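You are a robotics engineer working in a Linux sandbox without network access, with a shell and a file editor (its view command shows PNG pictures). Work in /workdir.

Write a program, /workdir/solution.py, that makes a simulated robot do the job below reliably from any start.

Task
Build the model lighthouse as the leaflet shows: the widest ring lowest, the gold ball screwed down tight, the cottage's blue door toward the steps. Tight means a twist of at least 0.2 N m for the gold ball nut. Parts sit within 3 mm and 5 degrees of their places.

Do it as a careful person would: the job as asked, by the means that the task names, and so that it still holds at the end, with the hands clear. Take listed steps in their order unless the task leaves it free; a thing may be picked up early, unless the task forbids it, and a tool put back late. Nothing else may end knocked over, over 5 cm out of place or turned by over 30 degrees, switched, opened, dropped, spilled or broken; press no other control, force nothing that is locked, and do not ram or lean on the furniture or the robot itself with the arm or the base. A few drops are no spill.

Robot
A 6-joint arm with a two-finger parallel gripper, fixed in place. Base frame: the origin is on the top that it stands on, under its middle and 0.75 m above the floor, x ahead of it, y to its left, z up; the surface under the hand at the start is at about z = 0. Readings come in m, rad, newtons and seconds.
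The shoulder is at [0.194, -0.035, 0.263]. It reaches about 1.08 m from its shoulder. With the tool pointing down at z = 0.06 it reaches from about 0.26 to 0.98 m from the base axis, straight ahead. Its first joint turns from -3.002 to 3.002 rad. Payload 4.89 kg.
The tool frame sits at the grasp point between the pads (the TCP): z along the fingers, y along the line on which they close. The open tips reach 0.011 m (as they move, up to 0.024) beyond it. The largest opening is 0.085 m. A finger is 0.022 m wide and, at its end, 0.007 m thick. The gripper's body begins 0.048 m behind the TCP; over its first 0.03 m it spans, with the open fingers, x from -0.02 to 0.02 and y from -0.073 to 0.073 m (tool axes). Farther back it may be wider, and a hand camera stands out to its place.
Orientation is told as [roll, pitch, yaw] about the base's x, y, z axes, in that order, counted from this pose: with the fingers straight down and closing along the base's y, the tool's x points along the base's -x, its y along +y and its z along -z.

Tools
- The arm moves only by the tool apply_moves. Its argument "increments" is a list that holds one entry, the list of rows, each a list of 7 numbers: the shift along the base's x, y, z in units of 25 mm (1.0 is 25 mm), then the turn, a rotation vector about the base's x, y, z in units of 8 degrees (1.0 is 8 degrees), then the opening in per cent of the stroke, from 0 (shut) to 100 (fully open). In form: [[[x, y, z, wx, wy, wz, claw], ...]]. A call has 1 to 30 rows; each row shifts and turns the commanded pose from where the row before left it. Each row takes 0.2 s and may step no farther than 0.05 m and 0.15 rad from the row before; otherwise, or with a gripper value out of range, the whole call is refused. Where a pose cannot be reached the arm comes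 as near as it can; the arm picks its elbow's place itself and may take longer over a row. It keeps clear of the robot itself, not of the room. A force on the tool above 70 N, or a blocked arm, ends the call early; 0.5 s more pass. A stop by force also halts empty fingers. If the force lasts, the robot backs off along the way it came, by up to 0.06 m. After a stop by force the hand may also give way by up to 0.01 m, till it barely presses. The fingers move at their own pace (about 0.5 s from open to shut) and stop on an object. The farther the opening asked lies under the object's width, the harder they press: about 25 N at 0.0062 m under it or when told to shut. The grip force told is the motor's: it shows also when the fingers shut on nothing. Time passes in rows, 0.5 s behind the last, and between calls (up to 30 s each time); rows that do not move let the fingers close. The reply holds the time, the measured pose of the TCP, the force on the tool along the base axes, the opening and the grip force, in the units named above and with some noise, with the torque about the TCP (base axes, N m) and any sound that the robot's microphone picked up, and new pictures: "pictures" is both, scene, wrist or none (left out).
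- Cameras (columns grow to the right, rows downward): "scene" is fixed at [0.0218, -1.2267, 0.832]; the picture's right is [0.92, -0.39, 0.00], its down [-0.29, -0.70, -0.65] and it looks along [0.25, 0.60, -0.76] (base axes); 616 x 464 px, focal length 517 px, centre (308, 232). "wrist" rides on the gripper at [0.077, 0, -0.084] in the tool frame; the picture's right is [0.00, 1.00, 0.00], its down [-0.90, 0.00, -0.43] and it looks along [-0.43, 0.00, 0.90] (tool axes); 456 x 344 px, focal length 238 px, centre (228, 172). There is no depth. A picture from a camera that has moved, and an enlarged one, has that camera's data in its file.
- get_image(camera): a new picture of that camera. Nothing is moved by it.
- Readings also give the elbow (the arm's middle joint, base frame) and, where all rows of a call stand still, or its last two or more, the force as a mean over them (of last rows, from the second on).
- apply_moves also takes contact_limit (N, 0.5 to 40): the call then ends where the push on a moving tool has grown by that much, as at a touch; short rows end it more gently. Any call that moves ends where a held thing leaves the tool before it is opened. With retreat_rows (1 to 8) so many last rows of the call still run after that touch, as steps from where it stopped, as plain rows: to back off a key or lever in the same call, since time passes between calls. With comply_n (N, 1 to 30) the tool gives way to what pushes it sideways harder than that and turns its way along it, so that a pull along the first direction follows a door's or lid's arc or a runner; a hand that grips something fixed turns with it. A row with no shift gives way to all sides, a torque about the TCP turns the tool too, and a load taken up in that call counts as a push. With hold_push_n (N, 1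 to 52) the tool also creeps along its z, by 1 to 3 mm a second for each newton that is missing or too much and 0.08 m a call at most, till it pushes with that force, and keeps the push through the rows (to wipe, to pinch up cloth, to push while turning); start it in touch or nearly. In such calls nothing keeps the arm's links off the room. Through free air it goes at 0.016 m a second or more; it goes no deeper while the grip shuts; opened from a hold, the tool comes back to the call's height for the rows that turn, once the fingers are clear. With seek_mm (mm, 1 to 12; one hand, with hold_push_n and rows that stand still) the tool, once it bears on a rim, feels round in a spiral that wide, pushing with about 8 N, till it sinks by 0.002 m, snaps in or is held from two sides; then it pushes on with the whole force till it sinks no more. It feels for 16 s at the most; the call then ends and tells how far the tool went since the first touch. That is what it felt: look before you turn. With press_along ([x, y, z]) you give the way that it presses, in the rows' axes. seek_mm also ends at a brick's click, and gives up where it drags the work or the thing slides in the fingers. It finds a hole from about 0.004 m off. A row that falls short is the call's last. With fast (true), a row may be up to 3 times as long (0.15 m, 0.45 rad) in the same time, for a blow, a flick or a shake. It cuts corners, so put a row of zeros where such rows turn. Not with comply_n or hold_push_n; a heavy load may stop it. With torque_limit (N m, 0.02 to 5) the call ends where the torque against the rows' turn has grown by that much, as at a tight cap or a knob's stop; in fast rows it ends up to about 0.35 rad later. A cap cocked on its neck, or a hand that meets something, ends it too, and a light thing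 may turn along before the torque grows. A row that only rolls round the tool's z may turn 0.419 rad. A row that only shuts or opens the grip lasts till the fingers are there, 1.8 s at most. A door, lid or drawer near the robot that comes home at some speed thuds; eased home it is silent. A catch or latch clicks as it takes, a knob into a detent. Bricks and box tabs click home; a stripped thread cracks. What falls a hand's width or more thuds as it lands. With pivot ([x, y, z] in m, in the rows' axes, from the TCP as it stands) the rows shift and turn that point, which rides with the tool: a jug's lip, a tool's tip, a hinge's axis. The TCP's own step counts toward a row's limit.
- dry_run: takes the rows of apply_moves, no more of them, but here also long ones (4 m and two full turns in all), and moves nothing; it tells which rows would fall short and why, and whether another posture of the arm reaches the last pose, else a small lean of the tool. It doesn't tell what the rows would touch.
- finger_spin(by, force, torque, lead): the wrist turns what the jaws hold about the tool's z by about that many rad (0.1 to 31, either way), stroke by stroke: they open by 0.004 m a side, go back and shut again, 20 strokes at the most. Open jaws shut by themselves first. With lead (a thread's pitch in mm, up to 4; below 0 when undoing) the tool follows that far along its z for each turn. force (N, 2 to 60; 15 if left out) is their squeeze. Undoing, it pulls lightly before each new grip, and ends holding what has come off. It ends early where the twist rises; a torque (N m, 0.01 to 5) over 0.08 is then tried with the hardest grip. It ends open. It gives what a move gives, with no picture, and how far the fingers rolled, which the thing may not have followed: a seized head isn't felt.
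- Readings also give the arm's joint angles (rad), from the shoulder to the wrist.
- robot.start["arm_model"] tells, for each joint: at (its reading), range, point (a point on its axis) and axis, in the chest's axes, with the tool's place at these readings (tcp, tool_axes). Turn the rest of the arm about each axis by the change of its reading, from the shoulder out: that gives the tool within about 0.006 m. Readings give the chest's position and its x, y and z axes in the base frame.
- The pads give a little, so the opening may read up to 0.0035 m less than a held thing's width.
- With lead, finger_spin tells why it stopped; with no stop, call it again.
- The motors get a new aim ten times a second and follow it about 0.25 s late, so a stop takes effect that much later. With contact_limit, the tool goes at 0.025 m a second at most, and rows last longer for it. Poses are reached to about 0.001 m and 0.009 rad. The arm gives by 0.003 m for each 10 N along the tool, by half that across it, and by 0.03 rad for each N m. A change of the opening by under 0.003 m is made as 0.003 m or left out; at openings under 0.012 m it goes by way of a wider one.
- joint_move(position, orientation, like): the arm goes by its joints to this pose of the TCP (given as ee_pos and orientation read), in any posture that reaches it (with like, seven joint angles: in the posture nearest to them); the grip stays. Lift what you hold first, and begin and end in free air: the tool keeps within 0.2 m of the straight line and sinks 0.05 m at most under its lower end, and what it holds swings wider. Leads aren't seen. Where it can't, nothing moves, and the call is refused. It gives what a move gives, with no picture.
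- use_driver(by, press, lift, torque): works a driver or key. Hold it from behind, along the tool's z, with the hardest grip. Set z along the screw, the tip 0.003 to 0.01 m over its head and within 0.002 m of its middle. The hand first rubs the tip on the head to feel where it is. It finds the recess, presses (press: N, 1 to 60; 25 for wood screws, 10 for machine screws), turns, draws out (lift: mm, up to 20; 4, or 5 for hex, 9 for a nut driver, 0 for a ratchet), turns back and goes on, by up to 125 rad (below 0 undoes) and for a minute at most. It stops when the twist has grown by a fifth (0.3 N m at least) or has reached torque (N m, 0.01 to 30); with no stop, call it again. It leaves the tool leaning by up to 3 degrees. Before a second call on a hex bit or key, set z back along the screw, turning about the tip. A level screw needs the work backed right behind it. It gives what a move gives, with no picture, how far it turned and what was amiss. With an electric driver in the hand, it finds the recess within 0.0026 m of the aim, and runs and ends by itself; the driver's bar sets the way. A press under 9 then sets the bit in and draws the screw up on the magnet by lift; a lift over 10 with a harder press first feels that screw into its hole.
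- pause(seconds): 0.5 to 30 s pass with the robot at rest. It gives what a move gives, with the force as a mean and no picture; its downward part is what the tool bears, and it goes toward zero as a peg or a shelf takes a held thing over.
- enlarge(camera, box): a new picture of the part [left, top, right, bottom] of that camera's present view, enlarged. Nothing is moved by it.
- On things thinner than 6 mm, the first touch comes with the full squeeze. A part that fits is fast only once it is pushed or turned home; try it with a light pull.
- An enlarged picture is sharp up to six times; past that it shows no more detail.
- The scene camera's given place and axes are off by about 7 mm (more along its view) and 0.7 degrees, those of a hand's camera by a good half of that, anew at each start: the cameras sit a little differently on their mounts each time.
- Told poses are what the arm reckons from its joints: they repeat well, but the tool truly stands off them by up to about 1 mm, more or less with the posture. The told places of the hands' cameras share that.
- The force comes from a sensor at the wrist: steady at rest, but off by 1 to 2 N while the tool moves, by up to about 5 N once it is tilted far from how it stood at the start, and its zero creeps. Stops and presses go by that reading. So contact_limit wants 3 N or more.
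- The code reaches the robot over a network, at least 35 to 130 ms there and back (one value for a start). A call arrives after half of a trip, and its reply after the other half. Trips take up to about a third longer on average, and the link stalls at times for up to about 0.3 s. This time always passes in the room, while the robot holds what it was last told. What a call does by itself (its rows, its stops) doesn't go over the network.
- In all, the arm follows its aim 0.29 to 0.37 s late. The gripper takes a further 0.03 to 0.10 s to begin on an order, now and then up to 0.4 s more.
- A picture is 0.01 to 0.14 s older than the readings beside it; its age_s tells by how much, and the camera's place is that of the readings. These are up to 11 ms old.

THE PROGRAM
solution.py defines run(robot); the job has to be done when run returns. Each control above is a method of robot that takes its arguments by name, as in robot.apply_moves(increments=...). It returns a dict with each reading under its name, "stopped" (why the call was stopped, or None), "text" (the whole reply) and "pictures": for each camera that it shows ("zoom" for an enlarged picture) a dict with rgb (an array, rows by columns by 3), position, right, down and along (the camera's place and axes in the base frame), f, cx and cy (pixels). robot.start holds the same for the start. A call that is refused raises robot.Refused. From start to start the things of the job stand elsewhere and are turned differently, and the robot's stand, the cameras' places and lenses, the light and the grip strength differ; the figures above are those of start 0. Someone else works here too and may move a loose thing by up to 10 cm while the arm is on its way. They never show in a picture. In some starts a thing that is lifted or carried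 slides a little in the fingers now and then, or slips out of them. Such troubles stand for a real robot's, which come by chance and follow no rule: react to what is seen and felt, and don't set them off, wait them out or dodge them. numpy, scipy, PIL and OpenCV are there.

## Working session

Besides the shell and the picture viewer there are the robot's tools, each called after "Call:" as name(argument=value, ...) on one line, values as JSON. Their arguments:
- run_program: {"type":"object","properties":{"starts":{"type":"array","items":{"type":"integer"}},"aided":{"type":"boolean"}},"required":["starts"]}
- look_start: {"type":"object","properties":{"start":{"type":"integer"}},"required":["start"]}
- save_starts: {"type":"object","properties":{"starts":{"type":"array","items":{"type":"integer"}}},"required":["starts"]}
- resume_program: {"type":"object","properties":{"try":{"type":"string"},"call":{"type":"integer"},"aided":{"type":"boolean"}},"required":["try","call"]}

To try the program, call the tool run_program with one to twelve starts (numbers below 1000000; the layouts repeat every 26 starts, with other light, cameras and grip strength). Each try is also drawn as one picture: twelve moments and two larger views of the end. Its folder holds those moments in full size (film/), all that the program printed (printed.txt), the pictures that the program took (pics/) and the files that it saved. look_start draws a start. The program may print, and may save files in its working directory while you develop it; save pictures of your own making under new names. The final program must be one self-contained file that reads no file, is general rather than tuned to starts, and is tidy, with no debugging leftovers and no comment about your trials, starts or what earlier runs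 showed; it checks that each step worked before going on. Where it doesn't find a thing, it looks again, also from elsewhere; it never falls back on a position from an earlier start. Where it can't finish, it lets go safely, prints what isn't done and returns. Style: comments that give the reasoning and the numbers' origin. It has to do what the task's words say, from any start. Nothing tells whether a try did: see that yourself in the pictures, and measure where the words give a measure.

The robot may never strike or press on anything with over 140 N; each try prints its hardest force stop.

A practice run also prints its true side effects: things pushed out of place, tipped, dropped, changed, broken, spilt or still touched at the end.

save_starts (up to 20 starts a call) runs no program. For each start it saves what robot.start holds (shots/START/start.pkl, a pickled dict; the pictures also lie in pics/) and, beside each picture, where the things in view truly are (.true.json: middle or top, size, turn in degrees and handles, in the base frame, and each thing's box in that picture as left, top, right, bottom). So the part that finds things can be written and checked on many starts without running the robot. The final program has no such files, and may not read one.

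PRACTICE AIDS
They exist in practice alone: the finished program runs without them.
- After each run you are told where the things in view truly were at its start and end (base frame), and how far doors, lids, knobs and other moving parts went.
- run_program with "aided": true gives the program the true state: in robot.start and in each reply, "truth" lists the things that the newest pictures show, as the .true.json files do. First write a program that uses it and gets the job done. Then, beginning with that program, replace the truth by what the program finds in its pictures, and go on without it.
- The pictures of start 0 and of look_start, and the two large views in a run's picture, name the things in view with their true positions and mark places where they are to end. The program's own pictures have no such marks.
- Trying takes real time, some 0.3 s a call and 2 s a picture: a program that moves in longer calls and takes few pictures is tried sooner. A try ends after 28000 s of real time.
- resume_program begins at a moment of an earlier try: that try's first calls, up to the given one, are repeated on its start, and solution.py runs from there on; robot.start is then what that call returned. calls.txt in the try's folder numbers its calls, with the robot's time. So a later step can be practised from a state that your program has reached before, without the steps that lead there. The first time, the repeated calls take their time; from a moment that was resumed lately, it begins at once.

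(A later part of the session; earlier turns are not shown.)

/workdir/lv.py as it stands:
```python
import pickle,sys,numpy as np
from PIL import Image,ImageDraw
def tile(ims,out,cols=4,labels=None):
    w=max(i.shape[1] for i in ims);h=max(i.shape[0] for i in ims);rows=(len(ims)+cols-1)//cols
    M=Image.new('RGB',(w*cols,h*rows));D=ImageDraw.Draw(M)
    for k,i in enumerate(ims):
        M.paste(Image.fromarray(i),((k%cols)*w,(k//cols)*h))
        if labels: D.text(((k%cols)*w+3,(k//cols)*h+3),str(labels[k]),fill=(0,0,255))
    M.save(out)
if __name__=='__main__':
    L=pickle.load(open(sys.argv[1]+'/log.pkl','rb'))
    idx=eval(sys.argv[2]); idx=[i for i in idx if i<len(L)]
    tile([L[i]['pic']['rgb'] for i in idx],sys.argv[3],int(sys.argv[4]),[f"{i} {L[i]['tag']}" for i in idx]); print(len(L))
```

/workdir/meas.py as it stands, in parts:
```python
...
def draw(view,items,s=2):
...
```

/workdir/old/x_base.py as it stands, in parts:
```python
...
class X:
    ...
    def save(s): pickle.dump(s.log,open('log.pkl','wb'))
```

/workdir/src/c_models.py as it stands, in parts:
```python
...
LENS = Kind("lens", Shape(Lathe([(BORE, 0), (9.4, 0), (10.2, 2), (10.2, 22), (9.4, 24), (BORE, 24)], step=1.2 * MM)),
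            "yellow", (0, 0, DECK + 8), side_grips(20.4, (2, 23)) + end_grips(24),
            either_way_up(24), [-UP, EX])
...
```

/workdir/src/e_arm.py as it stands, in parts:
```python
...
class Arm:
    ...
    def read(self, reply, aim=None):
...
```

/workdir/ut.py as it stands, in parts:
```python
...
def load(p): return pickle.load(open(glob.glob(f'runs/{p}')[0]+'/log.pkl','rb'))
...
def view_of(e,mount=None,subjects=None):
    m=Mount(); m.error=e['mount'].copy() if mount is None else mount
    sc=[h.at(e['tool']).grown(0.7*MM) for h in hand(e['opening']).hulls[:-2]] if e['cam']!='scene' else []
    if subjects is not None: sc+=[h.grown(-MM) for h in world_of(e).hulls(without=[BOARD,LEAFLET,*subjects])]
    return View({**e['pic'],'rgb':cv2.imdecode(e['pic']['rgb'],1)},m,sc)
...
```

```bash
cd /workdir && cat src/k_job.py src/x_note.py src/y_dev.py ut.py bl.py sub.py
```

```text
# ----------------------------------------------------------------------------
# The job
# ----------------------------------------------------------------------------

class Hold:
    """Follows a gripped part by the hand's camera, as it may slide in the fingers.

    One picture tells depth only to a millimetre or two. So the first one is tied to the pose
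    at which the part lay, and from then on only the change counts."""

    def __init__(self, eyes, kind, inside):
        self.eyes, self.world, self.kind = eyes, eyes.world, kind
        self.world.held, self.width = (kind, inside), eyes.arm.opening
        self.first_seen, self.first_score = self.see(0)
        change = middle_of(kind, self.first_seen) - middle_of(kind, inside)
        depth = unit(middle_of(kind, inside) - CAMERA_AT)
        note("  first", self.first_score, mm(change), "depth", mm(change @ depth), np.round(step_between(inside, self.first_seen)[3:] / DEG, 1))
        self.first = shifted(self.first_seen, -np.clip(change @ depth, -3 * MM, 3 * MM) * depth)
        if gap(self.first_seen, inside)[1] < 3 * DEG:
            self.first = shifted(inside, middle_of(kind, self.first) - middle_of(kind, inside))
        self.world.held = (kind, self.first)

    @property
    def inside(self):
        """The part's pose in the tool's frame."""
        return self.world.held[1]

    def see(self, expected_score):
        kind, tool = self.kind, self.eyes.arm.tool
        where = tool @ self.inside
        view = self.eyes.zoom(middle_of(kind, where), 2 * kind.shape.radius + 0.025, [kind])
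        spread = np.array([3 * MM] * 3 + [(1 if kind is NUT else 3) * DEG] * 3)
        found = fit(kind.shape, where, [view], 1.5 * MM, spread)
        # A slide goes down or out along the fingers, and may turn the part about the grip.
        starts = [shifted(where, far * way) for far in (3 * MM, 6 * MM, 10 * MM) for way in (-UP, tool[:3, 2])]
        if found.score < 0.8 * expected_score:
            starts += [turned_about(start, middle_of(kind, where), a * DEG * tool[:3, 1])
                       for a in (-10, 10) for start in (where, starts[0], starts[2])]
        for start in starts if found.score < 0.97 * expected_score else []:
            other = fit(kind.shape, start, [view], 2.5 * MM, spread)
            if other.score > found.score + 0.02:
                found = other
        return inverse(tool) @ found.pose, found.score

    def slid(self):
        """Whether the part has slid since the last look. If so, its new pose goes on record."""
        seen, score = self.see(self.first_score)
        now = seen @ inverse(self.first_seen) @ self.first
        change = middle_of(self.kind, now) - middle_of(self.kind, self.inside)
        depth = unit(middle_of(self.kind, self.inside) - CAMERA_AT)
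        across = np.linalg.norm(np.cross(change, depth))
        turned = angle(now[:3, 2], self.inside[:3, 2])
        note("  hold", score, mm(change), "across", mm(across), "turned", turned / DEG, "opening", mm(self.eyes.arm.opening))
        if across < 0.7 * MM and abs(change @ depth) < 2.5 * MM and turned < 2 * DEG:
            return False
        self.world.held = (self.kind, now)
        return True


class Job:
    THREAD = 7.5 * MM   # the nut's thread takes this far above its seat
    PITCH = 1.25        # mm, that of M8
    TIGHT = 0.35        # N m: the 0.2 asked for, and room for the wrist's reading
    # The wrist can only screw the nut if it is held straight from above.
    SCREWING_GRIPS = [grip for grip in NUT.grips if grip.tool[2, 2] < -0.999]

    def __init__(self, robot):
        self.robot = robot
        self.arm, self.world = Arm(robot), World()
        self.eyes = Eyes(self.arm, self.world)
        self.scout = Scout(self.eyes)
        self.hold = self.taken_at = None
        self.tight = False

    def unwind(self):
        """The arm may begin close to the post on its stand; turn it away from that, and rise."""
        joints = joints_for(self.arm.tool)
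        joints[0] = max(joints[0], JOINT_LOW[0] + 0.02)
        self.arm.follow(joint_path(self.arm.aim, skeleton(joints)[0]))
        self.eyes.travel(self.world.raised(self.arm.aim, 0.42))

    def take(self, kind, grip, stance, inspected, views):
        arm, world = self.arm, self.world
        planned = world.loose[kind]
        spot = middle_of(kind, planned)
        rise = LIFT + entry_of(kind) * world.over_seat(kind, spot)
        arm.open_to(stance.opening)
        self.eyes.travel(shifted(stance.tool, rise * UP))
        # A last look: it may have been moved meanwhile, and the arm errs a little differently here.
        view = self.eyes.zoom(spot, 2 * kind.shape.radius + 0.03, [kind])
        alone = fit(kind.shape, planned, [view], 1.5 * MM, np.array([0.7 * MM] * 3 + [0.5 * DEG] * 3))
        where = fit(kind.shape, planned, views + [view], MM, np.array([MM] * 3 + [0.1 * DEG] * 3)).latest
        note("  before", alone.score, alone.seen, mm(middle_of(kind, where) - spot), gap(where, planned)[1] / DEG)
        if alone.score < 0.35 * inspected.score and alone.seen > 0.3:
            del world.loose[kind]
            raise Mishap("it has been moved")
        tool = shifted(stance.tool, middle_of(kind, where) - spot)
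        arm.line(shifted(tool, LIFT * UP), rest=0)
        met = arm.touch_down(tool, 6) and arm.tool[2, 3] > tool[2, 3] + 1.5 * MM
        if met or not arm.grip(grip.width):
            note("  failed", met, mm(arm.tool[:3, 3] - tool[:3, 3]), arm.opening)
            arm.open_to(stance.opening)
            arm.line(shifted(tool, rise * UP))
            world.failed.append(tool)
            raise Mishap("the fingers met something on their way down" if met else "the fingers missed it")
        note("  shut", mm(arm.opening), mm(grip.width), arm.reply["grip_force"], arm.reply["ft_force"], mm(arm.tool[:3, 3] - tool[:3, 3]))
        inside = inverse(arm.tool) @ where
        inside[1, 3] -= middle_of(kind, inside)[1]      # the fingers centre it
        del world.loose[kind]
        self.hold, self.taken_at = Hold(self.eyes, kind, inside), stance
        arm.line(shifted(arm.aim, rise * UP))
        self.hold.slid()

    def stance_for(self, goals, rise):
        """The best stance that brings the part, as it is held, to one of these poses."""
        tools = goals @ inverse(self.hold.inside)
        return best_stance(self.world, tools, self.hold.width, rise, self.world.hulls(), GRAZING, leaving=True)

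    def let_go(self, opening):
        if self.world.held:
            kind, inside = self.world.held
            self.scout.last_seen[kind], self.world.held = middle_of(kind, self.arm.tool @ inside), None
        self.arm.open_to(opening)
        self.arm.line(shifted(self.arm.aim, -BACK_OFF * self.arm.aim[:3, 2]))

    def lower(self, height):
        """Lower the held part until it rests at that height, feeling round wherever it catches."""
        arm, leeway = self.arm, leeway_of(self.hold.kind)

        def left():
            return (arm.tool @ self.hold.inside)[2, 3] - height

        # Feeling round draws the light rock along, so it is not done twice for a mere 2 mm.
        for width, near in ((3, leeway), (4, leeway + 2 * MM), (5, leeway + 2 * MM), (5, leeway + 2 * MM)):
            touched = arm.touch_down(shifted(arm.aim, -(left() + 5 * MM) * UP), 5)
            note("  down", touched, "left", mm(left()), mm(arm.tool[:2, 3] - self.where_to[:2, 3]), arm.reply["ft_force"], mm(arm.opening))
            if left() < near or (self.hold.slid() and left() < near):
                return touched
            stopped = arm.feel_down(width)
            note("  seek", (stopped or "")[18:90], "left", mm(left()), mm(arm.tool[:2, 3] - self.where_to[:2, 3]), arm.reply["ft_force"], mm(arm.opening))
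        return left() < near

    def fit_on(self, kind):
        """Put the held part on its seat, and let go."""
        arm, world, hold = self.arm, self.world, self.hold
        entry = entry_of(kind)
        stance = self.stance_for(world.seat(kind) @ kind.alike, entry + OVERHEAD)
        if stance.tool is None:
            raise Mishap("it cannot be fitted as it is held")
        spin = inverse(world.seat(kind)) @ stance.tool @ hold.inside
        if not self.scout.sight(kind, stance.tool[:3, :3]):
            self.scout.find_rock_again()
            raise Mishap("the rock was not where it had been")
        seat = world.seat(kind) @ spin
        self.eyes.travel(shifted(seat @ inverse(hold.inside), (entry + OVERHEAD) * UP))
        hold.slid()
        for _ in range(3):
            self.where_to = seat @ inverse(hold.inside)
            arm.touch_down(shifted(seat @ inverse(hold.inside), (entry + 7 * MM) * UP), 5)
            if not hold.slid():
                break
        if not self.lower(seat[2, 3] + self.THREAD * (kind is NUT)):
            arm.line(shifted(arm.aim, (seat[2, 3] + entry + OVERHEAD - (arm.tool @ hold.inside)[2, 3]) * UP), 0.04)
            raise Mishap("it did not go down onto its seat")
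        drawn = middle_of(kind, arm.tool @ hold.inside) - middle_of(kind, seat)
        world.rock = shifted(world.rock, drawn * [1, 1, 0])
        if kind is NUT:
            self.screw_down()
        self.let_go(stance.opening)

    def screw_down(self):
        """Turn the nut until it is tight. That takes six turns, and a call gives about two and a half."""
        for _ in range(4):
            stopped = self.arm.spin(by=31, force=20, torque=self.TIGHT, lead=self.PITCH)
            note("  spin", mm(self.arm.tool[:3, 3] - self.where_to[:3, 3]), self.arm.reply["text"].split("\n")[-2:], self.arm.reply["time"])
            if stopped:
                break
        self.tight = "torque asked" in str(stopped)

    def screw_on(self):
        """Go back to the nut that stands on the rod. It may be on its thread, so it must not be lifted."""
        world, grip = self.world, self.SCREWING_GRIPS[0]
        height = middle_of(NUT, world.loose[NUT])[2] - middle_of(NUT, world.seat(NUT))[2]
        tools = shifted(world.seat(NUT), height * UP) @ NUT.alike @ grip.tool
        stance = best_stance(world, tools, grip.width, LIFT, world.hulls(without=[NUT]), GRAZING, leaving=True)
        if stance.tool is None:
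            raise Mishap("the hand cannot get over the rod")
        self.arm.open_to(stance.opening)
        self.eyes.travel(shifted(stance.tool, LIFT * UP))
        del world.loose[NUT]
        self.where_to = stance.tool
        if not self.arm.touch_down(stance.tool, 5):
            self.screw_down()
        self.let_go(stance.opening)

    def ways_to_lie(self, kind, where):
        """Yields sets of poses on bare spots: upright if it can be, else on its side, else as it is."""
        tilt = angle(where[:3, 2], UP)
        rests = sorted(kind.rests[1:], key=lambda rest: abs(angle(rest, -UP) - min(tilt, 90 * DEG)))
        spots = free_spots(self.world, where[:3, 3])
        for rest in [kind.rests[0]] + rests[:2 * (tilt > 40 * DEG)]:
            for spot in spots[:40:13]:
                yield resting_poses(kind, rest, spot)

    def set_down(self, choices):
        """Put the held part down in the first of these ways that the grip allows, or else where it was."""
        stances = (self.stance_for(goals, LIFT) for goals in choices)
        stance = next((stance for stance in stances if stance.tool is not None), self.taken_at)
        goal = stance.tool @ self.hold.inside
        self.eyes.travel(shifted(stance.tool, LIFT * UP))
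        self.hold.slid()
        tool = goal @ inverse(self.hold.inside)
        self.arm.line(shifted(tool, 15 * MM * UP), rest=0)
        self.arm.touch_down(shifted(tool, -5 * MM * UP), 4)
        note("  set down", mm(self.arm.tool[:3, 3] - tool[:3, 3]), self.arm.reply["ft_force"])
        self.world.loose[self.hold.kind] = goal
        self.let_go(stance.opening)

    def fetch(self, kind):
        """Pick the part up. If no grip suits both ends of its way, it is first set down more handily."""
        world = self.world
        grips = self.SCREWING_GRIPS if kind is NUT else kind.grips
        for _ in range(4):
            seen = self.scout.inspect(kind)
            direct = (world.seat(kind) @ kind.alike, entry_of(kind) + OVERHEAD, grips)
            staged = [(goals, LIFT, kind.grips) for goals in self.ways_to_lie(kind, world.loose[kind])]
            for needed, move in itertools.product((ROOMY, GRAZING), [direct] + staged):
                plan = plan_move(world, kind, *move, needed)
                if plan:
                    break
            else:
                world.failed.clear()
                raise Mishap("no grip can reach it")
            note("plan" if move is direct else "restage", kind, mm(needed), mm(move[0][0][:3, 3]), describe(plan))
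            self.take(kind, *plan, *seen)
            if move is direct:
                return
            self.set_down(move[:1])
        raise Mishap("it could not be set down handily")

    def empty_hand(self):
        if self.arm.holding:
            self.set_down(self.ways_to_lie(self.hold.kind, self.arm.tool @ self.hold.inside))
        elif self.world.held:       # it has slipped out
            self.let_go(self.hold.width + 5 * MM)

    def is_home(self, kind):
        """Looks at its seat, if the part has left the fingers there: one that slips may well fall into place."""
        world, spot = self.world, self.scout.last_seen.get(kind)
        if kind in world.loose or spot is None or not world.over_seat(kind, spot) or not self.scout.sits(kind):
            return False
        if kind is NUT and not self.tight:
            world.loose[NUT] = world.seat(NUT)
        return kind not in world.loose

    def add(self, kind):
        """Bring one part to its seat, beginning anew after each mishap."""
        world = self.world
        for _ in range(9):
            try:
                self.empty_hand()
                if self.is_home(kind):
                    return
                if kind is NUT and kind in world.loose and world.over_seat(kind, middle_of(kind, world.loose[kind])):
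                    self.screw_on()
                else:
                    self.fetch(kind)
                    self.fit_on(kind)
            except (Mishap, self.robot.Refused) as mishap:
                note("MISHAP call", self.robot.n, mishap)
                print(f"Trouble with the {kind}: {mishap}.")
        raise Mishap(f"the {kind} could not be fitted")

    def build(self):
        self.unwind()
        self.scout.survey()
        self.scout.search(PARTS)
        for kind in PARTS:
            self.add(kind)
            self.world.built.append(kind)
            self.world.failed.clear()
        self.eyes.travel(self.world.raised(self.arm.aim, 0.33))


def run(robot):
    job = Job(robot)
    try:
        job.build()
        print("The lighthouse is built.")
    except (Mishap, robot.Refused) as mishap:
        print(f"Stopped: {mishap}. Not fitted:", ", ".join(map(str, PARTS[len(job.world.built):])) or "none")
        with contextlib.suppress(Mishap, robot.Refused):
            job.empty_hand()


def note(*words):
    with open("notes.txt", "a") as f:
        print(*[round(w, 2) if isinstance(w, float) else w for w in words], file=f)


def mm(v):
    return np.round(np.asarray(v) * 1e3, 1).tolist()


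def describe(plan):
    g = plan[0]
    return "lean %d tip %s flaw %.2f cost %.2f open %.0f" % (round(np.arctan2(-g.tool[2, 0], -g.tool[2, 2]) / DEG), mm(apply(g.tool, [0, 0, fingertip(g.width)])), g.flaw, plan[1].cost, (plan[1].opening - g.width) / MM)


# ---- development hooks (not part of the final program) ----
import pickle, traceback, sys
NAMES={'widest white tower ring':RINGS[0],'wide red tower ring':RINGS[1],'middle white tower ring':RINGS[2],'narrow red tower ring':RINGS[3],'narrowest white tower ring':RINGS[4],'gallery':GALLERY,'yellow lens':LENS,'lantern glass':GLASS,'round red roof':ROUND_ROOF,'white cottage':COTTAGE,'cottage roof':COTTAGE_ROOF,'gold ball nut':NUT}
LOG=[]; CALLS=[]; TRUTH={}; JOB=[]
class Spy:
    def __init__(s,robot):
        s.r=robot; s.start=robot.start; s.Refused=robot.Refused; s.n=0; s.see(robot.start)
    def see(s,r):
        for t in r.get('truth') or []:
            o=TRUTH.get(t['name']); k=NAMES.get(t['name'])
            if o and np.linalg.norm(np.subtract(o['centre'],t['centre']))>0.003 and not(k and JOB and (k in JOB[0].world.built or (JOB[0].world.held and JOB[0].world.held[0] is k))):
                note('   #%d TRUTH moved'%s.n,t['name'],o['centre'],'->',t['centre'],'yaw',o.get('yaw'),t.get('yaw'),'tilt',t.get('tilt'))
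            TRUTH[t['name']]=t
    def __getattr__(s,name):
        def call(**kw):
            r=getattr(s.r,name)(**kw); s.see(r); s.n+=1
            CALLS.append((s.n,name,kw,{k:v for k,v in r.items() if k not in('pictures','truth')}))
            if r.get('stopped') and not any(w in r['stopped'] for w in('as much as was asked','sank','twist')): note('   #%d'%s.n,r['stopped'])
            if 'heard' in r['text']: note('   #%d'%s.n,[l for l in r['text'].split('\n') if 'heard' in l])
            for cam,p in (r.get('pictures') or {}).items():
                J=JOB[0]; W=J.world; f=sys._getframe(1); st=[]
                while f and len(st)<5: st.append(f.f_code.co_name); f=f.f_back
                import cv2
                LOG.append(dict(n=s.n,cam=kw.get('camera'),zoom=cam=='zoom',stack=st,pic={**p,'rgb':cv2.imencode('.jpg',np.asarray(p['rgb']),[cv2.IMWRITE_JPEG_QUALITY,98,cv2.IMWRITE_JPEG_SAMPLING_FACTOR,cv2.IMWRITE_JPEG_SAMPLING_FACTOR_444])[1]},tool=J.arm.tool.copy(),opening=J.arm.opening,mount=J.eyes.mount.error.copy(),truth=r.get('truth'),
                    rock=W.rock,loose={k.name:v.copy() for k,v in W.loose.items()},built=[k.name for k in W.built],held=W.held and (W.held[0].name,W.held[1].copy()),boards=list(W.boards),leaflet=W.leaflet,kind=CUR[0]))
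            return r
        return call
CUR=[None]
_insp=Scout.inspect
def insp(self,kind):
    out=_insp(self,kind); t=[TRUTH.get(n) for n,k in NAMES.items() if k is kind][0]
    if t: note('   vs truth',mm(middle_of(kind,self.world.loose[kind])-t['centre']),'tilt',t['tilt'])
    return out
Scout.inspect=insp
_add=Job.add
def add(self,kind):
    CUR[0]=kind.name; note('==',kind,'call',self.robot.n,'t',self.arm.reply['time']); return _add(self,kind)
Job.add=add
_run=run
def run(robot):
    spy=Spy(robot); init=Job.__init__
    def init2(self,r): JOB[:]=[self]; init(self,r)
    Job.__init__=init2
    try: _run(spy)
    except Exception: print(traceback.format_exc())
    finally:
        Job.__init__=init
        pickle.dump(dict(log=LOG,calls=CALLS,start=robot.start),open('log.pkl','wb')); print('END call',spy.n,'t',JOB[0].arm.reply['time'])
exec(open('load.py').read())
np.set_printoptions(precision=3,suppress=True,linewidth=170)
K={k.name:k for k in PARTS}
NAMES={'widest white tower ring':RINGS[0],'wide red tower ring':RINGS[1],'middle white tower ring':RINGS[2],'narrow red tower ring':RINGS[3],'narrowest white tower ring':RINGS[4],'gallery':GALLERY,'yellow lens':LENS,'lantern glass':GLASS,'round red roof':ROUND_ROOF,'white cottage':COTTAGE,'cottage roof':COTTAGE_ROOF,'gold ball nut':NUT}
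def load(p): return pickle.load(open(glob.glob(f'runs/{p}')[0]+'/log.pkl','rb'))
def world_of(e):
    W=World(); W.rock=e['rock']; W.boards=e['boards']; W.leaflet=e['leaflet']; W.loose={K[n]:p for n,p in e['loose'].items()}; W.built=[K[n] for n in e['built']]
    W.held=e['held'] and (K[e['held'][0]],e['held'][1])
    if W.rock is not None and W.leaflet is not None: W.draw_border()
    return W
def view_of(e,mount=None,subjects=None):
    m=Mount(); m.error=e['mount'].copy() if mount is None else mount
    sc=[h.at(e['tool']).grown(0.7*MM) for h in hand(e['opening']).hulls[:-2]] if e['cam']!='scene' else []
    if subjects is not None: sc+=[h.grown(-MM) for h in world_of(e).hulls(without=[BOARD,LEAFLET,*subjects])]
    return View({**e['pic'],'rgb':cv2.imdecode(e['pic']['rgb'],1)},m,sc)
def tpose(t): return pose(turn(UP*t['yaw']*DEG),[*t['centre'][:2],0])
def truth_of(s):
    T={}
    for f in glob.glob(f'shots/{s%26}/pics/*.true.json'):
        j=json.load(open(f))
        for t in (j if isinstance(j,list) else j['things']): T[t['name']]=t
    return T
class A: pass
def fake_eyes(L,e,W):
    arm=A(); arm.aim=arm.tool=e['tool']; arm.opening=e['opening']; arm.robot=A(); arm.robot.start=L['start']
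    def follow(path): arm.aim=arm.tool=path[-1]; arm.path=path
    arm.follow=follow
    return Eyes(arm,W)
def draw(v,shape,where,col=(0,255,0),im=None):
    im=v.rgb.clip(0,255).astype(np.uint8).copy() if im is None else im
    p,_=shape.edges(apply(inverse(where),v.eye[:3,3]))
    for x,y in v.project(apply(where,p)):
        if 0<=x<im.shape[1]-1 and 0<=y<im.shape[0]-1: im[int(round(y)),int(round(x))]=col
    return im
DATA=sorted((p[5:-10] for p in glob.glob('runs/01[56]_start*/truth.pkl')),key=lambda p:int(p[-2:]))
def truth_in(p): return pickle.load(open(f'runs/{p}/truth.pkl','rb'))
def true_leaflet(T):
    t=T['lighthouse leaflet']; return pose(turn(UP*(t['yaw']+90)*DEG),[*t['centre'][:2],0])@pose(None,[-0.0965,0,0])
def true_rock(T): return tpose(T['grey model rock'])@pose(None,[-0.044,0.0176,0])
def true_boards(T): return [tpose(t)@pose(turn(UP*np.pi/2*(t['size'][0]<0.2))) for n,t in T.items() if 'board' in n]
exec(open('ut.py').read())
def ba(groups,mount,views_all,use_f=False,zs=0.05*MM,shift=0.6*MM,use_k=False):
    """groups: list of [shape,pose,views]"""
    nG=len(groups); nV=sum(len(g[2]) for g in groups); N=7+6*nG+3*nV
    sigma=np.r_[[4*MM]*3,[0.4*DEG]*3,0.02 if use_f else 1e-7,np.tile([0.02,0.02,zs,1e-4,1e-4,0.5],nG),[shift]*(3*nV)]
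    for i,g in enumerate(groups):
        if g[0].round: sigma[7+6*i+5]=1e-4
    guess=[g[1].copy() for g in groups]; sh=np.zeros((nV,3)); fs=0
    for v in views_all: v.f0=getattr(v,'f0',v.f); v.f=v.f0
    for slack in np.array([2,1.4,1,0.6,0.35,0.2,0.2])*MM:
        tr=[];k=0
        for i,g in enumerate(groups):
            for v in g[2]: tr.append((i,k,Trace(v,g[0],shifted(g[1],sh[k]),2.5*slack))); k+=1
        for it in range(3):
            st=np.r_[mount.error,fs,np.concatenate([step_between(a,g[1]) for a,g in zip(guess,groups)]),sh.ravel()]
            H=np.diag(sigma**-2.); b=st/sigma**2; sc=[]
            for i,k,t in tr:
                if len(t.local)<8: continue
                P=shifted(groups[i][1],sh[k]); off,trust=t.misfit(P,slack); bp,bm=t.slopes(P); sc.append(trust.mean())
                px=t.view.project(apply(P,t.local))-t.view.centre
                R=np.zeros((len(off),N)); R[:,:6]=bm; R[:,6]=(px*t.normal).sum(1)/t.scale; R[:,7+6*i:13+6*i]=bp; o=7+6*nG+3*k; R[:,o:o+3]=bp[:,:3]
                w=trust*min(1,60/len(off))/((slack/2)**2+(0.3/t.scale)**2); H+=R.T@(R*w[:,None]); b+=R.T@(off*w)
            s=-np.linalg.solve(H,b); mount.error=mount.error+s[:6]; fs+=s[6]
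            for v in views_all: v.f=v.f0*(1+fs)
            for i,g in enumerate(groups): g[1]=nudged(g[1],s[7+6*i:13+6*i])
            sh+=s[7+6*nG:].reshape(-1,3)
    return fs,sh,np.sqrt(np.diag(np.linalg.inv(H))[:7]),np.mean(sc)
RN={k.name:n for n,k in NAMES.items()}
def groups_of(L,m,rock=True,parts=True):
    G=[]; T={}
    for e in L['log']:
        for t in e['truth'] or []: T.setdefault(t['name'],t)
    def V(e,sub):
        v=view_of(e,subjects=sub); v.mount=m; v.e=e; return v
    if rock:
        cal=[e for e in L['log'] if 'calibrate' in e['stack'] and e['pic']['f']>600][:8]
        R=next(e['rock'] for e in L['log'] if 'search' in e['stack']).copy(); R[2,3]=0
        G.append([ROCK_MARKS,R,[V(e,[ROCK]) for e in cal]])
    if parts:
      for k in PARTS:
        es=[e for e in L['log'] if e['kind']==k.name and e['zoom'] and ('inspect' in e['stack'] and 'glance' not in e['stack'] or e['stack'][1]=='take')]
        if not es or T[RN[k.name]]['tilt']>1 or k in (NUT,GLASS): continue
        tk=[i for i,e in enumerate(es) if e['stack'][1]=='take']
        es=es[max(tk[0]-2,0):tk[0]+1] if tk else es[-2:]
        P=es[-1]['loose'][k.name]; P=levelled(k,P,(0.008,))
        if P is not None: G.append([k.shape,P,[V(e,[k]) for e in es]])
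    return G

def calviews(L,m):
    cal=[e for e in L['log'] if 'calibrate' in e['stack'] and e['kind'] is None]
    vs=[view_of(e,subjects=[ROCK]) for e in cal]
    for v in vs: v.mount=m
    return cal[0]['rock'].copy(),vs[0:6:2],vs[1:6:2]+vs[6:]
LEVEL=np.array([0.02,0.02,1e-5,1e-4,1e-4,0.5])
from PIL import Image
def sub(f,a,b):
    s=open('/workdir/src/'+f).read(); assert s.count(a)==1,(f,a,s.count(a)); open('/workdir/src/'+f,'w').write(s.replace(a,b))
```

```bash
cd /workdir && cat ba9.py load.py; ls runs; cp -r src src_bak2; cat runs/018_start105/notes.txt | cut -c1-200 | head -150
```

```text
exec(open('bl.py').read())
def plinth(top=(20.4,13.4,31),sh=(21.6,14.6,29.3),shown=None):
    return Block([(PLINTH_AT[0]+x,PLINTH_AT[1]+y,z) for x,y,z in box((-top[0],top[0]),(-top[1],top[1]),(top[2],))+box((-sh[0],sh[0]),(-sh[1],sh[1]),(ROCK_TOP,sh[2]))],step=1.5*MM,shown=shown)
VAR={'shoulder':PLINTH,'full':plinth(),'nobase':plinth(shown=lambda a,b:min(a[2],b[2])>25)}
def judge(L,err):
    m=Mount(); m.error=err; out=[]
    for shape,P,vs in groups_of(L,m,rock=False):
        f=fit(shape,P,vs,3*MM,LEVEL); out+=list(f.shifts)
    out=np.array(out)*1e3
    return 'rms %.2f z %.2f'%(np.sqrt((out**2).sum(1).mean()),out[:,2].mean()) if len(out) else ''
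for p in sorted(glob.glob('runs/018_*'))[int(sys.argv[1])::2]:
    L=load(p[5:]); print(p)
    for name,pl in VAR.items():
      for reach in (2.5,5):
        m=Mount(); R,whole,close=calviews(L,m); R[2,3]=0; marks=Shape(pl,TOP_STEP,rod_from(ROCK_TOP),grain=6*MM)
        f=fit(ROCK.shape,R,whole,12*MM,LEVEL,0.8*MM,m)
        f=fit(marks,f.pose,close,reach*MM,LEVEL,mount=m)
        print('  %-9s'%name,reach,np.round(m.error*1e3,1),'%.2f'%f.score,'shift',np.round(np.sqrt((f.shifts**2).sum(1))*1e3,1),judge(L,m.error.copy()),flush=True)
    if '125' not in p:
        m2=Mount(); m2.error=m.error.copy(); G=groups_of(L,m2,rock=False); ba(G,m2,[v for g in G for v in g[2]]); print('   parts      ',np.round(m2.error*1e3,1),judge(L,m2.error))
import glob,pickle,time,sys,json
for _f in sorted(glob.glob('/workdir/src/[a-w]_*.py')): exec(compile(open(_f).read(),_f,'exec'))
from lv import tile
003_start2
004_start2
005_start2
006_start2
007_start2
008_start2
009_start27
009_start29
009_start30
009_start38
010_start29
010_start38
011_start38
012_start2
012_start29
012_start38
013_start2
014_start27
014_start29
014_start31
014_start40
015_start52
015_start53
015_start54
015_start55
015_start56
015_start57
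015_start58
015_start59
015_start60
015_start61
015_start62
015_start63
016_start55
016_start64
016_start65
016_start66
016_start67
016_start69
016_start70
016_start71
016_start72
016_start73
016_start74
016_start76
017_start78
017_start79
017_start81
017_start90
018_start104
018_start105
018_start107
018_start116
018_start124
018_start125
calibrated 0.87 [-3.2, -1.8, -10.0, 4.5, -1.0, -2.2] [142.8, -650.5, 2.3] -135.86
  spot [183.8, -858.0] [('wide red ring', 0.38), ('narrow red ring', 0.72), ('round roof', 0.96)]
  spot [281.0, -846.4] [('cottage', 0.94), ('lens', 0.64)]
  spot [220.1, -945.0] [('lens', 0.87)]
  spot [301.3, -923.3] [('cottage roof', 0.87)]
  spot [118.6, -953.7] [('lantern glass', 0.69)]
  spot [37.4, -1052.3] []
  spot [78.0, -1050.9] [('cottage', 0.77), ('widest white ring', 0.49), ('middle white ring', 0.49), ('narrowest white ring', 0.49)]
  spot [310.0, -813.1] [('cottage', 0.95)]
  scan [191.9, -916.4] 664 5
  spot [193.5, -283.9] [('wide red ring', 0.31), ('narrow red ring', 0.94), ('round roof', 0.57)]
  spot [89.1, -301.3] [('narrowest white ring', 0.92)]
  spot [344.3, -353.5] [('middle white ring', 0.8)]
  spot [199.3, -375.3] [('gallery', 0.89)]
  spot [92.0, -381.1] [('wide red ring', 0.94)]
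  spot [296.5, -263.6] [('widest white ring', 0.82)]
  spot [135.5, -183.9] []
  scan [200.8, -315.4] 508 11
  spot [134.3, -1054.8] []
  scan [278.9, -1006.1] 452 11
  scan [291.1, -193.0] 380 11
  scan [57.9, -419.4] 286 11
  spot [8.4, -892.0] [('gold ball nut', 0.72)]
  spot [-14.8, -1048.5] []
  scan [87.9, -773.4] 206 12
== cottage call 57 t 125.3
  spot [239.8, -954.6] [('lens', 0.54)]
inspect cottage 0.85 [288.5, -833.6, 25.8] tilt 0.35 [0.5, -0.4, 0.5]
door 0.35592115
   vs truth [-1.5, 0.4, 2.8] tilt 0
plan cottage 0.9 [74.2, -716.2, 26.3] lean 0 tip [0.0, 0.0, 4.0] flaw 0.00 cost 0.04 open 12
  before 0.87 1.0 [0.5, -1.3, 0.3] 0.06
  shut 52.0 52.0 26.8 [-0.1, -0.1, 1.6] [0.2, 0.1, 0.4]
  first 0.8 [0.0, -1.0, -0.2] depth -0.2 [ 0.1  0.2 -0.4]
  hold 0.83 [0.3, 0.3, -0.1] across 0.3 turned 0.04 opening 52.0
  sight 0.94 1.0 [0.5, 0.2, 1.3] 0.06 [-0.5, 0.1, -0.2]
  hold 0.79 [-0.2, 0.2, 0.2] across 0.2 turned 0.26 opening 52.0
  hold 0.75 [-0.1, 0.1, -0.3] across 0.3 turned 0.05 opening 52.0
  down True left -0.8 [0.2, 0.1] [0.3, 0.0, 1.0] 52.0
  seated 0.86 0.83 [0.2, 2.6, -1.3] 0.29
== cottage roof call 89 t 184.2
   #92 TRUTH moved yellow lens [0.221, -0.947, 0.02] -> [0.167, -0.92, 0.02] yaw 178.0 179.0 tilt 0
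inspect cottage roof 0.89 [297.7, -935.5, 27.2] tilt 0.0 [-0.7, -0.4, 0.6]
   vs truth [-0.3, 1.5, 2.2] tilt 0
plan cottage roof 0.9 [75.1, -713.3, 51.6] lean 15 tip [0.2, 0.0, 5.4] flaw 0.13 cost 0.31 open 12
  before 0.88 1.0 [-1.1, 1.2, 0.7] 0.05
  shut 43.9 44.0 27.4 [0.2, 1.2, 1.0] [0.5, -0.2, 0.5]
  first 0.79 [-2.4, -1.2, 0.5] depth 1.9 [ 0.  -0.1 -0.6]
  hold 0.73 [-0.1, 0.4, 0.1] across 0.4 turned 0.17 opening 43.9
  sight 0.85 0.94 [0.6, -2.6, -0.7] 0.22 [-0.3, -0.2, -0.3]
  hold 0.81 [-0.2, 0.5, 0.2] across 0.5 turned 0.18 opening 43.9
  hold 0.79 [-0.2, 0.4, 0.2] across 0.4 turned 0.2 opening 43.9
  down True left 3.1 [-0.6, -1.0] [0.7, -0.3, 2.7] 43.9
  hold 0.82 [0.4, 0.3, -1.6] across 0.8 turned 7.5 opening 43.9
  seek  left 1.7 [-0.2, -1.8] [-0.1, 3.1, 8.7] 43.9
  down True left 1.6 [-0.3, -2.2] [0.7, 0.0, 2.2] 43.9
  seated 0.79 1.0 [2.0, 4.4, -0.5] 0.27
== widest white ring call 125 t 262.1
inspect widest white ring 0.82 [308.5, -246.9, 23.3] tilt 0.0 [0.3, -0.3, 0.8]
   vs truth [-1.5, -0.9, 2.3] tilt 0
plan widest white ring 0.9 [145.1, -648.2, 26.9] lean -50 tip [-4.0, 0.0, 14.6] flaw 0.44 cost 0.03 open 12
  before 0.87 0.85 [1.6, -1.5, -0.6] 0.32
  shut 56.1 59.1 18.2 [0.8, -1.6, 2.0] [0.7, -0.3, 0.1]
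  first 0.89 [-0.0, -0.7, 0.5] depth 0.4 [ 0.3 -0.5  0.3]
  hold 0.87 [0.2, 0.1, 0.3] across 0.4 turned 0.06 opening 56.1
  sight 0.27 1.0 [-0.1, 3.3, 0.1] 0.0 [-0.0, 0.0, 0.0]
  sight 0.91 1.0 [-1.5, -4.6, -1.7] 0.0 [0.0, -0.0, -0.3]
  hold 0.8 [-0.3, 0.2, 0.0] across 0.3 turned 0.5 opening 56.1
  hold 0.8 [-0.3, 0.3, -0.1] across 0.4 turned 0.33 opening 56.1
  down True left 183.8 [0.8, -0.5] [0.9, -1.7, -0.8] 56.4
  hold 0.91 [1.7, 0.5, -0.7] across 1.1 turned 9.89 opening 56.4
  seek  left 121.3 [2.8, -1.2] [0.3, -1.0, -0.6] 56.4
  down True left 1.3 [2.8, -1.1] [0.1, -1.5, 1.2] 56.4
  seated 0.8 0.96 [-1.1, 4.1, 1.5] 0.42
== wide red ring call 161 t 345.4
inspect wide red ring 0.84 [71.8, -379.1, 23.1] tilt 0.0 [-0.1, -1.2, 0.3]
   vs truth [-0.2, -0.1, 2.1] tilt 0
plan wide red ring 0.9 [145.3, -648.8, 51.1] lean 35 tip [1.7, 0.0, 9.6] flaw 0.31 cost 0.20 open 12
  before 0.84 1.0 [0.8, 1.2, 0.4] 0.39
  shut 52.7 54.5 24.5 [0.3, 0.8, -1.7] [-0.4, 0.1, -0.0]
  first 0.8 [-0.2, -0.8, -0.0] depth 0.1 [ 0.1 -0.1 -0.1]
  hold 0.83 [0.1, -0.2, -0.0] across 0.2 turned 0.05 opening 52.7
  sight 0.72 1.0 [-0.9, -2.3, 0.2] 0.0 [1.1, 0.2, -0.2]
  hold 0.78 [0.2, 0.1, -0.2] across 0.1 turned 0.04 opening 52.7
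  hold 0.77 [0.7, 0.1, -0.7] across 0.2 turned 0.12 opening 52.7
  down True left 124.1 [0.5, 0.1] [1.4, 5.4, -3.7] 52.7
  hold 0.77 [0.3, 0.1, -0.6] across 0.1 turned 0.14 opening 52.7
  seek  left 77.3 [0.5, 0.1] [4.0, 4.4, 0.3] 52.4
  down True left 1.8 [0.7, -0.1] [0.6, 1.8, -0.5] 52.4
  seated 0.67 0.96 [0.6, 0.9, 1.2] 0.64
== middle white ring call 197 t 410.1
inspect middle white ring 0.79 [334.1, -352.6, 22.0] tilt 15.14 [0.7, 0.2, 0.2]
   vs truth [-0.9, -1.6, 3.0] tilt 15
plan middle white ring 0.9 [145.8, -650.4, 77.3] lean 35 tip [1.7, 0.0, 9.6] flaw 0.31 cost 0.08 open 12
  before 0.85 1.0 [0.6, 2.2, 0.3] 0.14
  shut 47.6 49.9 24.3 [1.1, 1.7, -0.8] [-0.2, 0.0, 0.3]
  first 0.82 [0.2, -0.7, -0.1] depth -0.2 [ 0.   0.4 -0. ]
  hold 0.83 [0.0, 0.2, -0.2] across 0.2 turned 0.04 opening 47.6
  sight 0.73 1.0 [-0.4, -1.8, 0.3] 0.0 [1.1, 0.1, -0.2]
  hold 0.8 [0.1, 0.2, -0.1] across 0.2 turned 0.06 opening 47.6
  hold 0.79 [0.1, 0.0, -0.2] across 0.1 turned 0.07 opening 47.6
  down True left 134.4 [0.1, 0.7] [0.8, 2.2, -1.2] 47.3
  hold 0.8 [-0.1, 0.2, -0.4] across 0.4 turned 5.13 opening 47.3
  seek  left 58.7 [0.1, 1.7] [0.9, 2.2, -1.8] 47.3
  down True left 1.2 [-0.2, 1.7] [1.0, 1.7, -1.1] 47.3
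  seated 0.78 0.95 [0.2, 0.1, 1.1] 0.4
== narrow red ring call 233 t 473.7
  spot [110.5, -307.6] []
inspect narrow red ring 0.85 [194.9, -282.1, 23.1] tilt 1.0 [-0.2, -1.2, -0.6]
   vs truth [-1.1, -0.1, 2.1] tilt 0
plan narrow red ring 0.9 [145.4, -650.3, 103.6] lean -25 tip [-0.7, 0.0, 10.5] flaw 0.22 cost 0.02 open 12
  before 0.81 0.83 [-0.2, -2.0, -0.2] 0.17
  shut 43.2 45.3 24.8 [1.1, -0.5, 1.7] [0.0, -0.6, 0.6]
  first 0.77 [0.5, -0.4, 0.0] depth -0.3 [0.6 0.2 0.3]
  hold 0.79 [-0.4, -0.1, -0.4] across 0.6 turned 0.56 opening 43.2
  sight 0.85 1.0 [-0.1, -3.1, -0.0] 0.0 [0.8, 0.3, 0.4]
  hold 0.8 [-0.4, -0.0, 0.1] across 0.2 turned 0.55 opening 43.2
  hold 0.78 [-0.3, -0.2, -0.0] across 0.3 turned 0.63 opening 43.2
  down True left 0.0 [0.2, 0.1] [1.4, -0.9, 2.8] 42.8
  seated 0.75 0.95 [0.8, 2.8, 0.2] 0.94
== narrowest white ring call 264 t 529.1
inspect narrowest white ring 0.85 [80.2, -298.0, 23.2] tilt 0.0 [-0.2, -1.2, 0.5]
   vs truth [-0.8, 0.0, 2.2] tilt 0
plan narrowest white ring 0.9 [146.3, -650.5, 129.6] lean -25 tip [-0.7, 0.0, 8.5] flaw 0.22 cost 0.09 open 12
  before 0.78 0.82 [-0.4, -1.9, 0.7] 0.31
  shut 38.4 40.7 24.0 [1.0, -0.7, 1.4] [0.3, -0.8, 0.2]
  first 0.8 [-0.2, -1.0, 0.8] depth 0.7 [0.2 0.2 0.1]
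  hold 0.75 [-0.1, 0.3, -0.1] across 0.3 turned 0.23 opening 38.4
  sight 0.83 1.0 [-1.1, -2.9, -0.1] 0.0 [0.8, 0.2, 0.4]
  hold 0.72 [0.4, 0.4, -1.1] across 0.5 turned 0.87 opening 38.4
  hold 0.7 [0.8, 0.3, -1.1] across 0.3 turned 0.79 opening 38.4
  down True left 1.4 [0.3, -0.3] [1.0, -1.3, 2.8] 38.4
  seated 0.79 0.95 [2.0, 4.0, 1.0] 0.54
== gallery call 293 t 579.1
inspect gallery 0.53 [196.9, -370.4, 17.8] tilt 0.0 [-0.7, -0.4, 0.8]
   vs truth [-0.1, -0.4, 1.8] tilt 0
plan gallery 0.9 [147.4, -649.8, 155.4] lean 15 tip [0.2, 0.0, 5.4] flaw 1.03 cost 0.05 open 12
  before 0.69 1.0 [-0.6, -0.0, 1.0] 0.11
  shut 57.1 57.0 26.5 [1.2, 0.6, 0.6] [-0.1, 0.2, -0.2]
  first 0.66 [0.0, -0.8, -0.1] depth -0.1 [-0.  -0.2  0. ]
  hold 0.63 [0.1, 0.2, 0.2] across 0.3 turned 0.05 opening 57.1
  sight 0.82 1.0 [-1.8, -2.5, 0.8] 0.0 [0.5, 0.1, -0.1]
  hold 0.6 [-0.2, 0.1, -0.4] across 0.4 turned 0.02 opening 57.1
  hold 0.62 [0.2, 0.2, -0.1] across 0.2 turned 0.01 opening 57.1
  down True left 0.8 [0.0, -0.7] [1.1, 0.9, 0.2] 57.1
  seated 0.59 0.96 [0.0, 1.9, 0.5] 0.2
== lens call 324 t 633.1
  spot [165.4, -918.7] [('lens', 0.85)]
  spot [107.1, -1045.3] []
  spot [216.6, -1060.9] []
```

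```bash
cd /workdir && for s in 104 105 107 116; do echo "#### $s"; awk '/^== lantern/{p=1} /^== round/{p=0} p' runs/018_start$s/notes.txt | grep -v -e spot -e scan | cut -c1-170 | head -28; done
```

```text
#### 104
#### 105
== lantern glass call 360 t 688.0
inspect lantern glass 0.65 [111.2, -948.5, 26.4] tilt 0.0 [-1.1, -0.2, -0.0]
   vs truth [1.2, 1.5, 2.4] tilt 0
plan lantern glass 0.9 [147.0, -650.3, 161.0] lean 15 tip [0.2, 0.0, 17.4] flaw 0.33 cost 0.03 open 12
  before 0.41 1.0 [-0.1, -0.5, -0.4] 0.06
  shut 37.1 37.8 25.9 [0.5, 0.5, 0.0] [-0.2, -0.5, 0.1]
  first 0.34 [-2.4, 0.1, 2.8] depth 3.7 [ 1.1 -2.4 -0.3]
  hold 0.41 [-1.2, -0.2, 1.4] across 0.3 turned 1.17 opening 37.1
  sight 0.77 1.0 [-1.3, -1.6, 0.1] 0.0 [0.1, 0.1, -0.3]
  hold 0.5 [1.1, -0.5, -3.2] across 1.1 turned 3.54 opening 37.1
  hold 0.47 [1.4, -0.6, -2.7] across 0.8 turned 1.9 opening 37.1
  hold 0.44 [0.0, -0.2, -0.5] across 0.3 turned 2.07 opening 37.1
  hold 0.43 [-0.3, 0.1, 0.1] across 0.2 turned 0.29 opening 37.1
  down True left 9.6 [0.3, -0.3] [0.5, 0.4, 0.2] 36.7
  hold 0.35 [-0.2, -0.0, 0.6] across 0.2 turned 3.49 opening 36.7
  seek it sank and bears again, or is held from two sides; the commanded pose i left 4.4 [-0.3, 3.6] [1.9, 1.0, 0.3] 36.7
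  down True left 4.0 [-0.1, 2.7] [0.1, 1.5, 0.8] 36.7
  hold 0.36 [1.1, -0.2, -1.8] across 0.3 turned 4.34 opening 36.7
   #396 TRUTH moved grey model rock [0.103, -0.669, 0.112] -> [0.108, -0.668, 0.112] yaw -138.0 -138.0 tilt 0
  seek  left 4.7 [6.8, 7.4] [-1.5, 0.3, 5.1] 36.7
  down True left 4.8 [6.8, 7.1] [-0.1, 1.6, 0.9] 36.7
  hold 0.35 [1.3, -0.9, -2.2] across 0.9 turned 3.57 opening 36.7
   #401 TRUTH moved grey model rock [0.108, -0.668, 0.112] -> [0.114, -0.666, 0.112] yaw -138.0 -134.0 tilt 0
  seek  left 6.0 [11.6, 11.8] [-1.7, 1.9, 4.0] 36.7
  down True left 6.0 [11.6, 11.8] [0.5, 0.8, 0.9] 36.7
  hold 0.37 [1.3, 0.1, -1.2] across 0.4 turned 1.73 opening 36.7
   #406 TRUTH moved grey model rock [0.114, -0.666, 0.112] -> [0.118, -0.663, 0.112] yaw -134.0 -135.0 tilt 0
  seek  left 5.5 [13.3, 16.0] [0.1, -7.2, 4.0] 36.7
#### 107
#### 116
== lantern glass call 1109 t 2138.7
inspect lantern glass 0.32 [428.9, -562.2, 19.2] tilt 90.0 [-0.2, 0.2, 0.0]
   vs truth [297.9, 360.8, -4.8] tilt 0
plan lantern glass 0.9 [114.5, -683.5, 159.5] lean 35 tip [5.8, 0.0, 20.4] flaw 0.65 cost 0.53 open 12
  before 0.18 1.0 [-0.6, 0.3, 0.8] 0.06
  failed True [-0.1, -0.5, 42.9] 0.05
MISHAP call 1129 the fingers met something on their way down
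inspect lantern glass 0.22 [429.9, -577.3, 18.4] tilt 90.0 [-0.4, -1.3, 0.2]
inspect lantern glass 0.18 [122.1, -396.8, 25.3] tilt 88.7 [0.0, -0.3, 0.1]
inspect lantern glass 0.55 [129.5, -921.7, 28.0] tilt 0.28 [0.6, -0.7, 0.5]
   vs truth [-1.5, 1.3, 4.0] tilt 0
plan lantern glass 0.9 [114.5, -683.5, 159.5] lean 15 tip [0.2, 0.0, 17.4] flaw 0.33 cost 0.09 open 12
  before 0.58 1.0 [1.8, -0.1, 1.5] 0.09
  shut 37.1 37.8 33.9 [1.7, 0.6, 1.5] [-0.4, 0.2, 0.2]
  first 0.55 [0.0, -0.2, 0.9] depth 0.7 [-0.3 -0.1  0.1]
  hold 0.57 [-0.1, -0.1, -0.7] across 0.5 turned 0.35 opening 37.1
  sight 0.72 1.0 [-1.7, -2.0, 1.5] 0.0 [0.2, 0.1, 0.3]
  hold 0.63 [0.2, -0.2, -0.4] across 0.2 turned 0.45 opening 37.1
  hold 0.61 [0.1, -0.2, -0.6] across 0.3 turned 0.35 opening 37.1
  down True left 3.6 [0.1, -0.5] [2.0, 0.7, 2.2] 37.1
  hold 0.55 [1.1, 0.1, -0.9] across 0.4 turned 3.15 opening 37.1
   #1188 TRUTH moved grey model rock [0.095, -0.641, 0.112] -> [0.099, -0.644, 0.112] yaw 134.0 133.0 tilt 0
  seek  left 3.2 [5.6, -2.2] [-4.8, 5.2, 7.3] 36.8
  down True left 3.3 [5.6, -2.2] [1.6, 0.7, 1.4] 36.8
  seated 0.57 0.68 [0.5, 0.6, 2.2] 0.31
```

```bash
cd /workdir && for s in 107 116; do echo "#### $s"; awk '/^== lens/{p=1} /^== lantern/{p=0} p' runs/018_start$s/notes.txt | grep -v -e spot -e scan | cut -c1-170 | head -24; done
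cat > w1.py <<'E'
exec(open('bl.py').read())
ims=[]
for s in ('107','116'):
    L=load('018_start'+s)
    es=[e for e in L['log'] if e['kind']=='lens' and e['stack'][2:3]==['see'] or e['kind']=='lens' and 'see' in e['stack']][:4]
    for e in es:
        v=view_of(e); ims.append(draw(v,LENS.shape,e['tool']@e['held'][1]))
print(len(ims))
Image.fromarray(np.vstack([np.hstack(ims[:4]),np.hstack(ims[4:8])])).resize((1368,516)).save('v/w1.png')
E
OMP_NUM_THREADS=1 python3 w1.py
```

```text
#### 107
== lens call 319 t 639.3
inspect lens 0.74 [150.4, -750.0, 10.7] tilt 90.0 [-0.3, -0.5, 0.1]
   vs truth [0.4, 0.0, 1.7] tilt 90
plan lens 0.9 [208.6, -577.3, 162.3] lean 65 tip [4.6, 0.0, 18.3] flaw 1.05 cost 0.71 open 12
  before 0.71 0.91 [0.5, -0.4, 0.0] 0.2
  shut 18.5 20.4 36.4 [0.6, -0.2, 0.5] [-0.4, 0.0, -0.1]
  first 0.74 [-1.2, 0.4, 0.9] depth 1.4 [-0.2 -1.2  0.4]
  hold 0.68 [0.9, 0.8, -1.4] across 0.8 turned 0.83 opening 18.5
  sight 0.72 1.0 [0.6, -2.7, -1.1] 0.0 [2.1, -1.1, -0.6]
  hold 0.71 [-1.4, -0.2, 2.1] across 0.3 turned 1.64 opening 18.5
  hold 0.73 [-1.4, -0.5, 2.1] across 0.6 turned 1.62 opening 18.5
  down True left 62.1 [0.5, 0.4] [-0.2, -0.1, 1.6] 18.5
  hold 0.65 [-1.4, -0.6, 2.0] across 0.6 turned 0.37 opening 18.5
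  seek  left 62.2 [1.1, -2.2] [1.5, 1.1, 6.8] 18.5
  down True left 62.3 [0.7, -2.4] [-0.3, 1.0, 1.0] 18.5
  hold 0.71 [-1.6, -0.3, 1.9] across 0.4 turned 0.45 opening 18.5
  seek  left 2.0 [1.2, -6.1] [-0.2, 0.1, 9.0] 18.5
  down True left 1.6 [1.0, -6.1] [-1.0, 0.8, 1.4] 18.5
   #354 TRUTH moved yellow lens [0.21, -0.59, 0.175] -> [0.21, -0.595, 0.174] yaw -106.0 -103.0 tilt 153
  seated 0.19 0.63 [1.5, -2.2, -0.8] 2.38
MISHAP call 581 not to be found: lens
  seated 0.21 0.64 [1.8, -2.2, 1.3] 3.07
MISHAP call 834 not to be found: lens
  seated 0.19 0.71 [0.1, 0.9, 1.8] 0.83
#### 116
== lens call 344 t 631.6
inspect lens 0.69 [356.8, -844.9, 12.7] tilt 90.0 [-1.0, -1.1, 0.6]
   vs truth [-1.2, 1.1, 3.7] tilt 90
plan lens 0.9 [113.0, -684.0, 164.6] lean 50 tip [4.0, 0.0, 16.6] flaw 1.19 cost 0.50 open 12
  before 0.42 0.92 [0.6, -1.5, -0.4] 0.17
  shut 18.4 20.4 31.0 [1.8, 0.2, 0.0] [0.6, 0.4, -0.2]
  first 0.63 [-7.5, 0.9, 9.8] depth 12.3 [-1.   1.9  1.3]
  hold 0.64 [-0.2, -0.7, 0.3] across 0.7 turned 0.83 opening 18.4
  sight 0.77 1.0 [-0.4, -2.9, -1.1] 0.0 [1.7, -0.2, -0.7]
  hold 0.6 [0.0, -0.6, -0.0] across 0.6 turned 0.5 opening 18.4
  hold 0.58 [0.1, -0.9, -0.1] across 0.9 turned 1.17 opening 18.4
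  hold 0.54 [-0.0, -0.4, 0.1] across 0.4 turned 0.78 opening 18.4
  down True left 60.3 [-0.5, -0.4] [1.4, 0.3, 2.1] 18.4
  hold 0.53 [0.0, -0.4, -0.3] across 0.4 turned 1.23 opening 18.4
  seek it sank and bears again, or is held from two sides; the commanded pose i left 0.7 [0.6, -3.8] [2.1, -0.4, 2.1] 18.4
  down True left 0.6 [0.5, -3.9] [1.3, 0.2, 2.0] 18.4
  seated 0.31 0.74 [-0.1, 7.3, 3.3] 10.74
inspect lens 0.21 [106.9, -690.0, 178.2] tilt 24.07 [-0.0, 0.5, 0.3]
MISHAP call 628 not to be found: lens
  seated 0.21 0.7 [-1.3, 3.6, 1.1] 10.01
MISHAP call 874 not to be found: lens
  seated 0.3 0.72 [-0.7, 6.8, 3.1] 12.16
MISHAP call 1105 not to be found: lens
  seated 0.58 0.72 [1.4, 7.2, 2.9] 0.9
8
```

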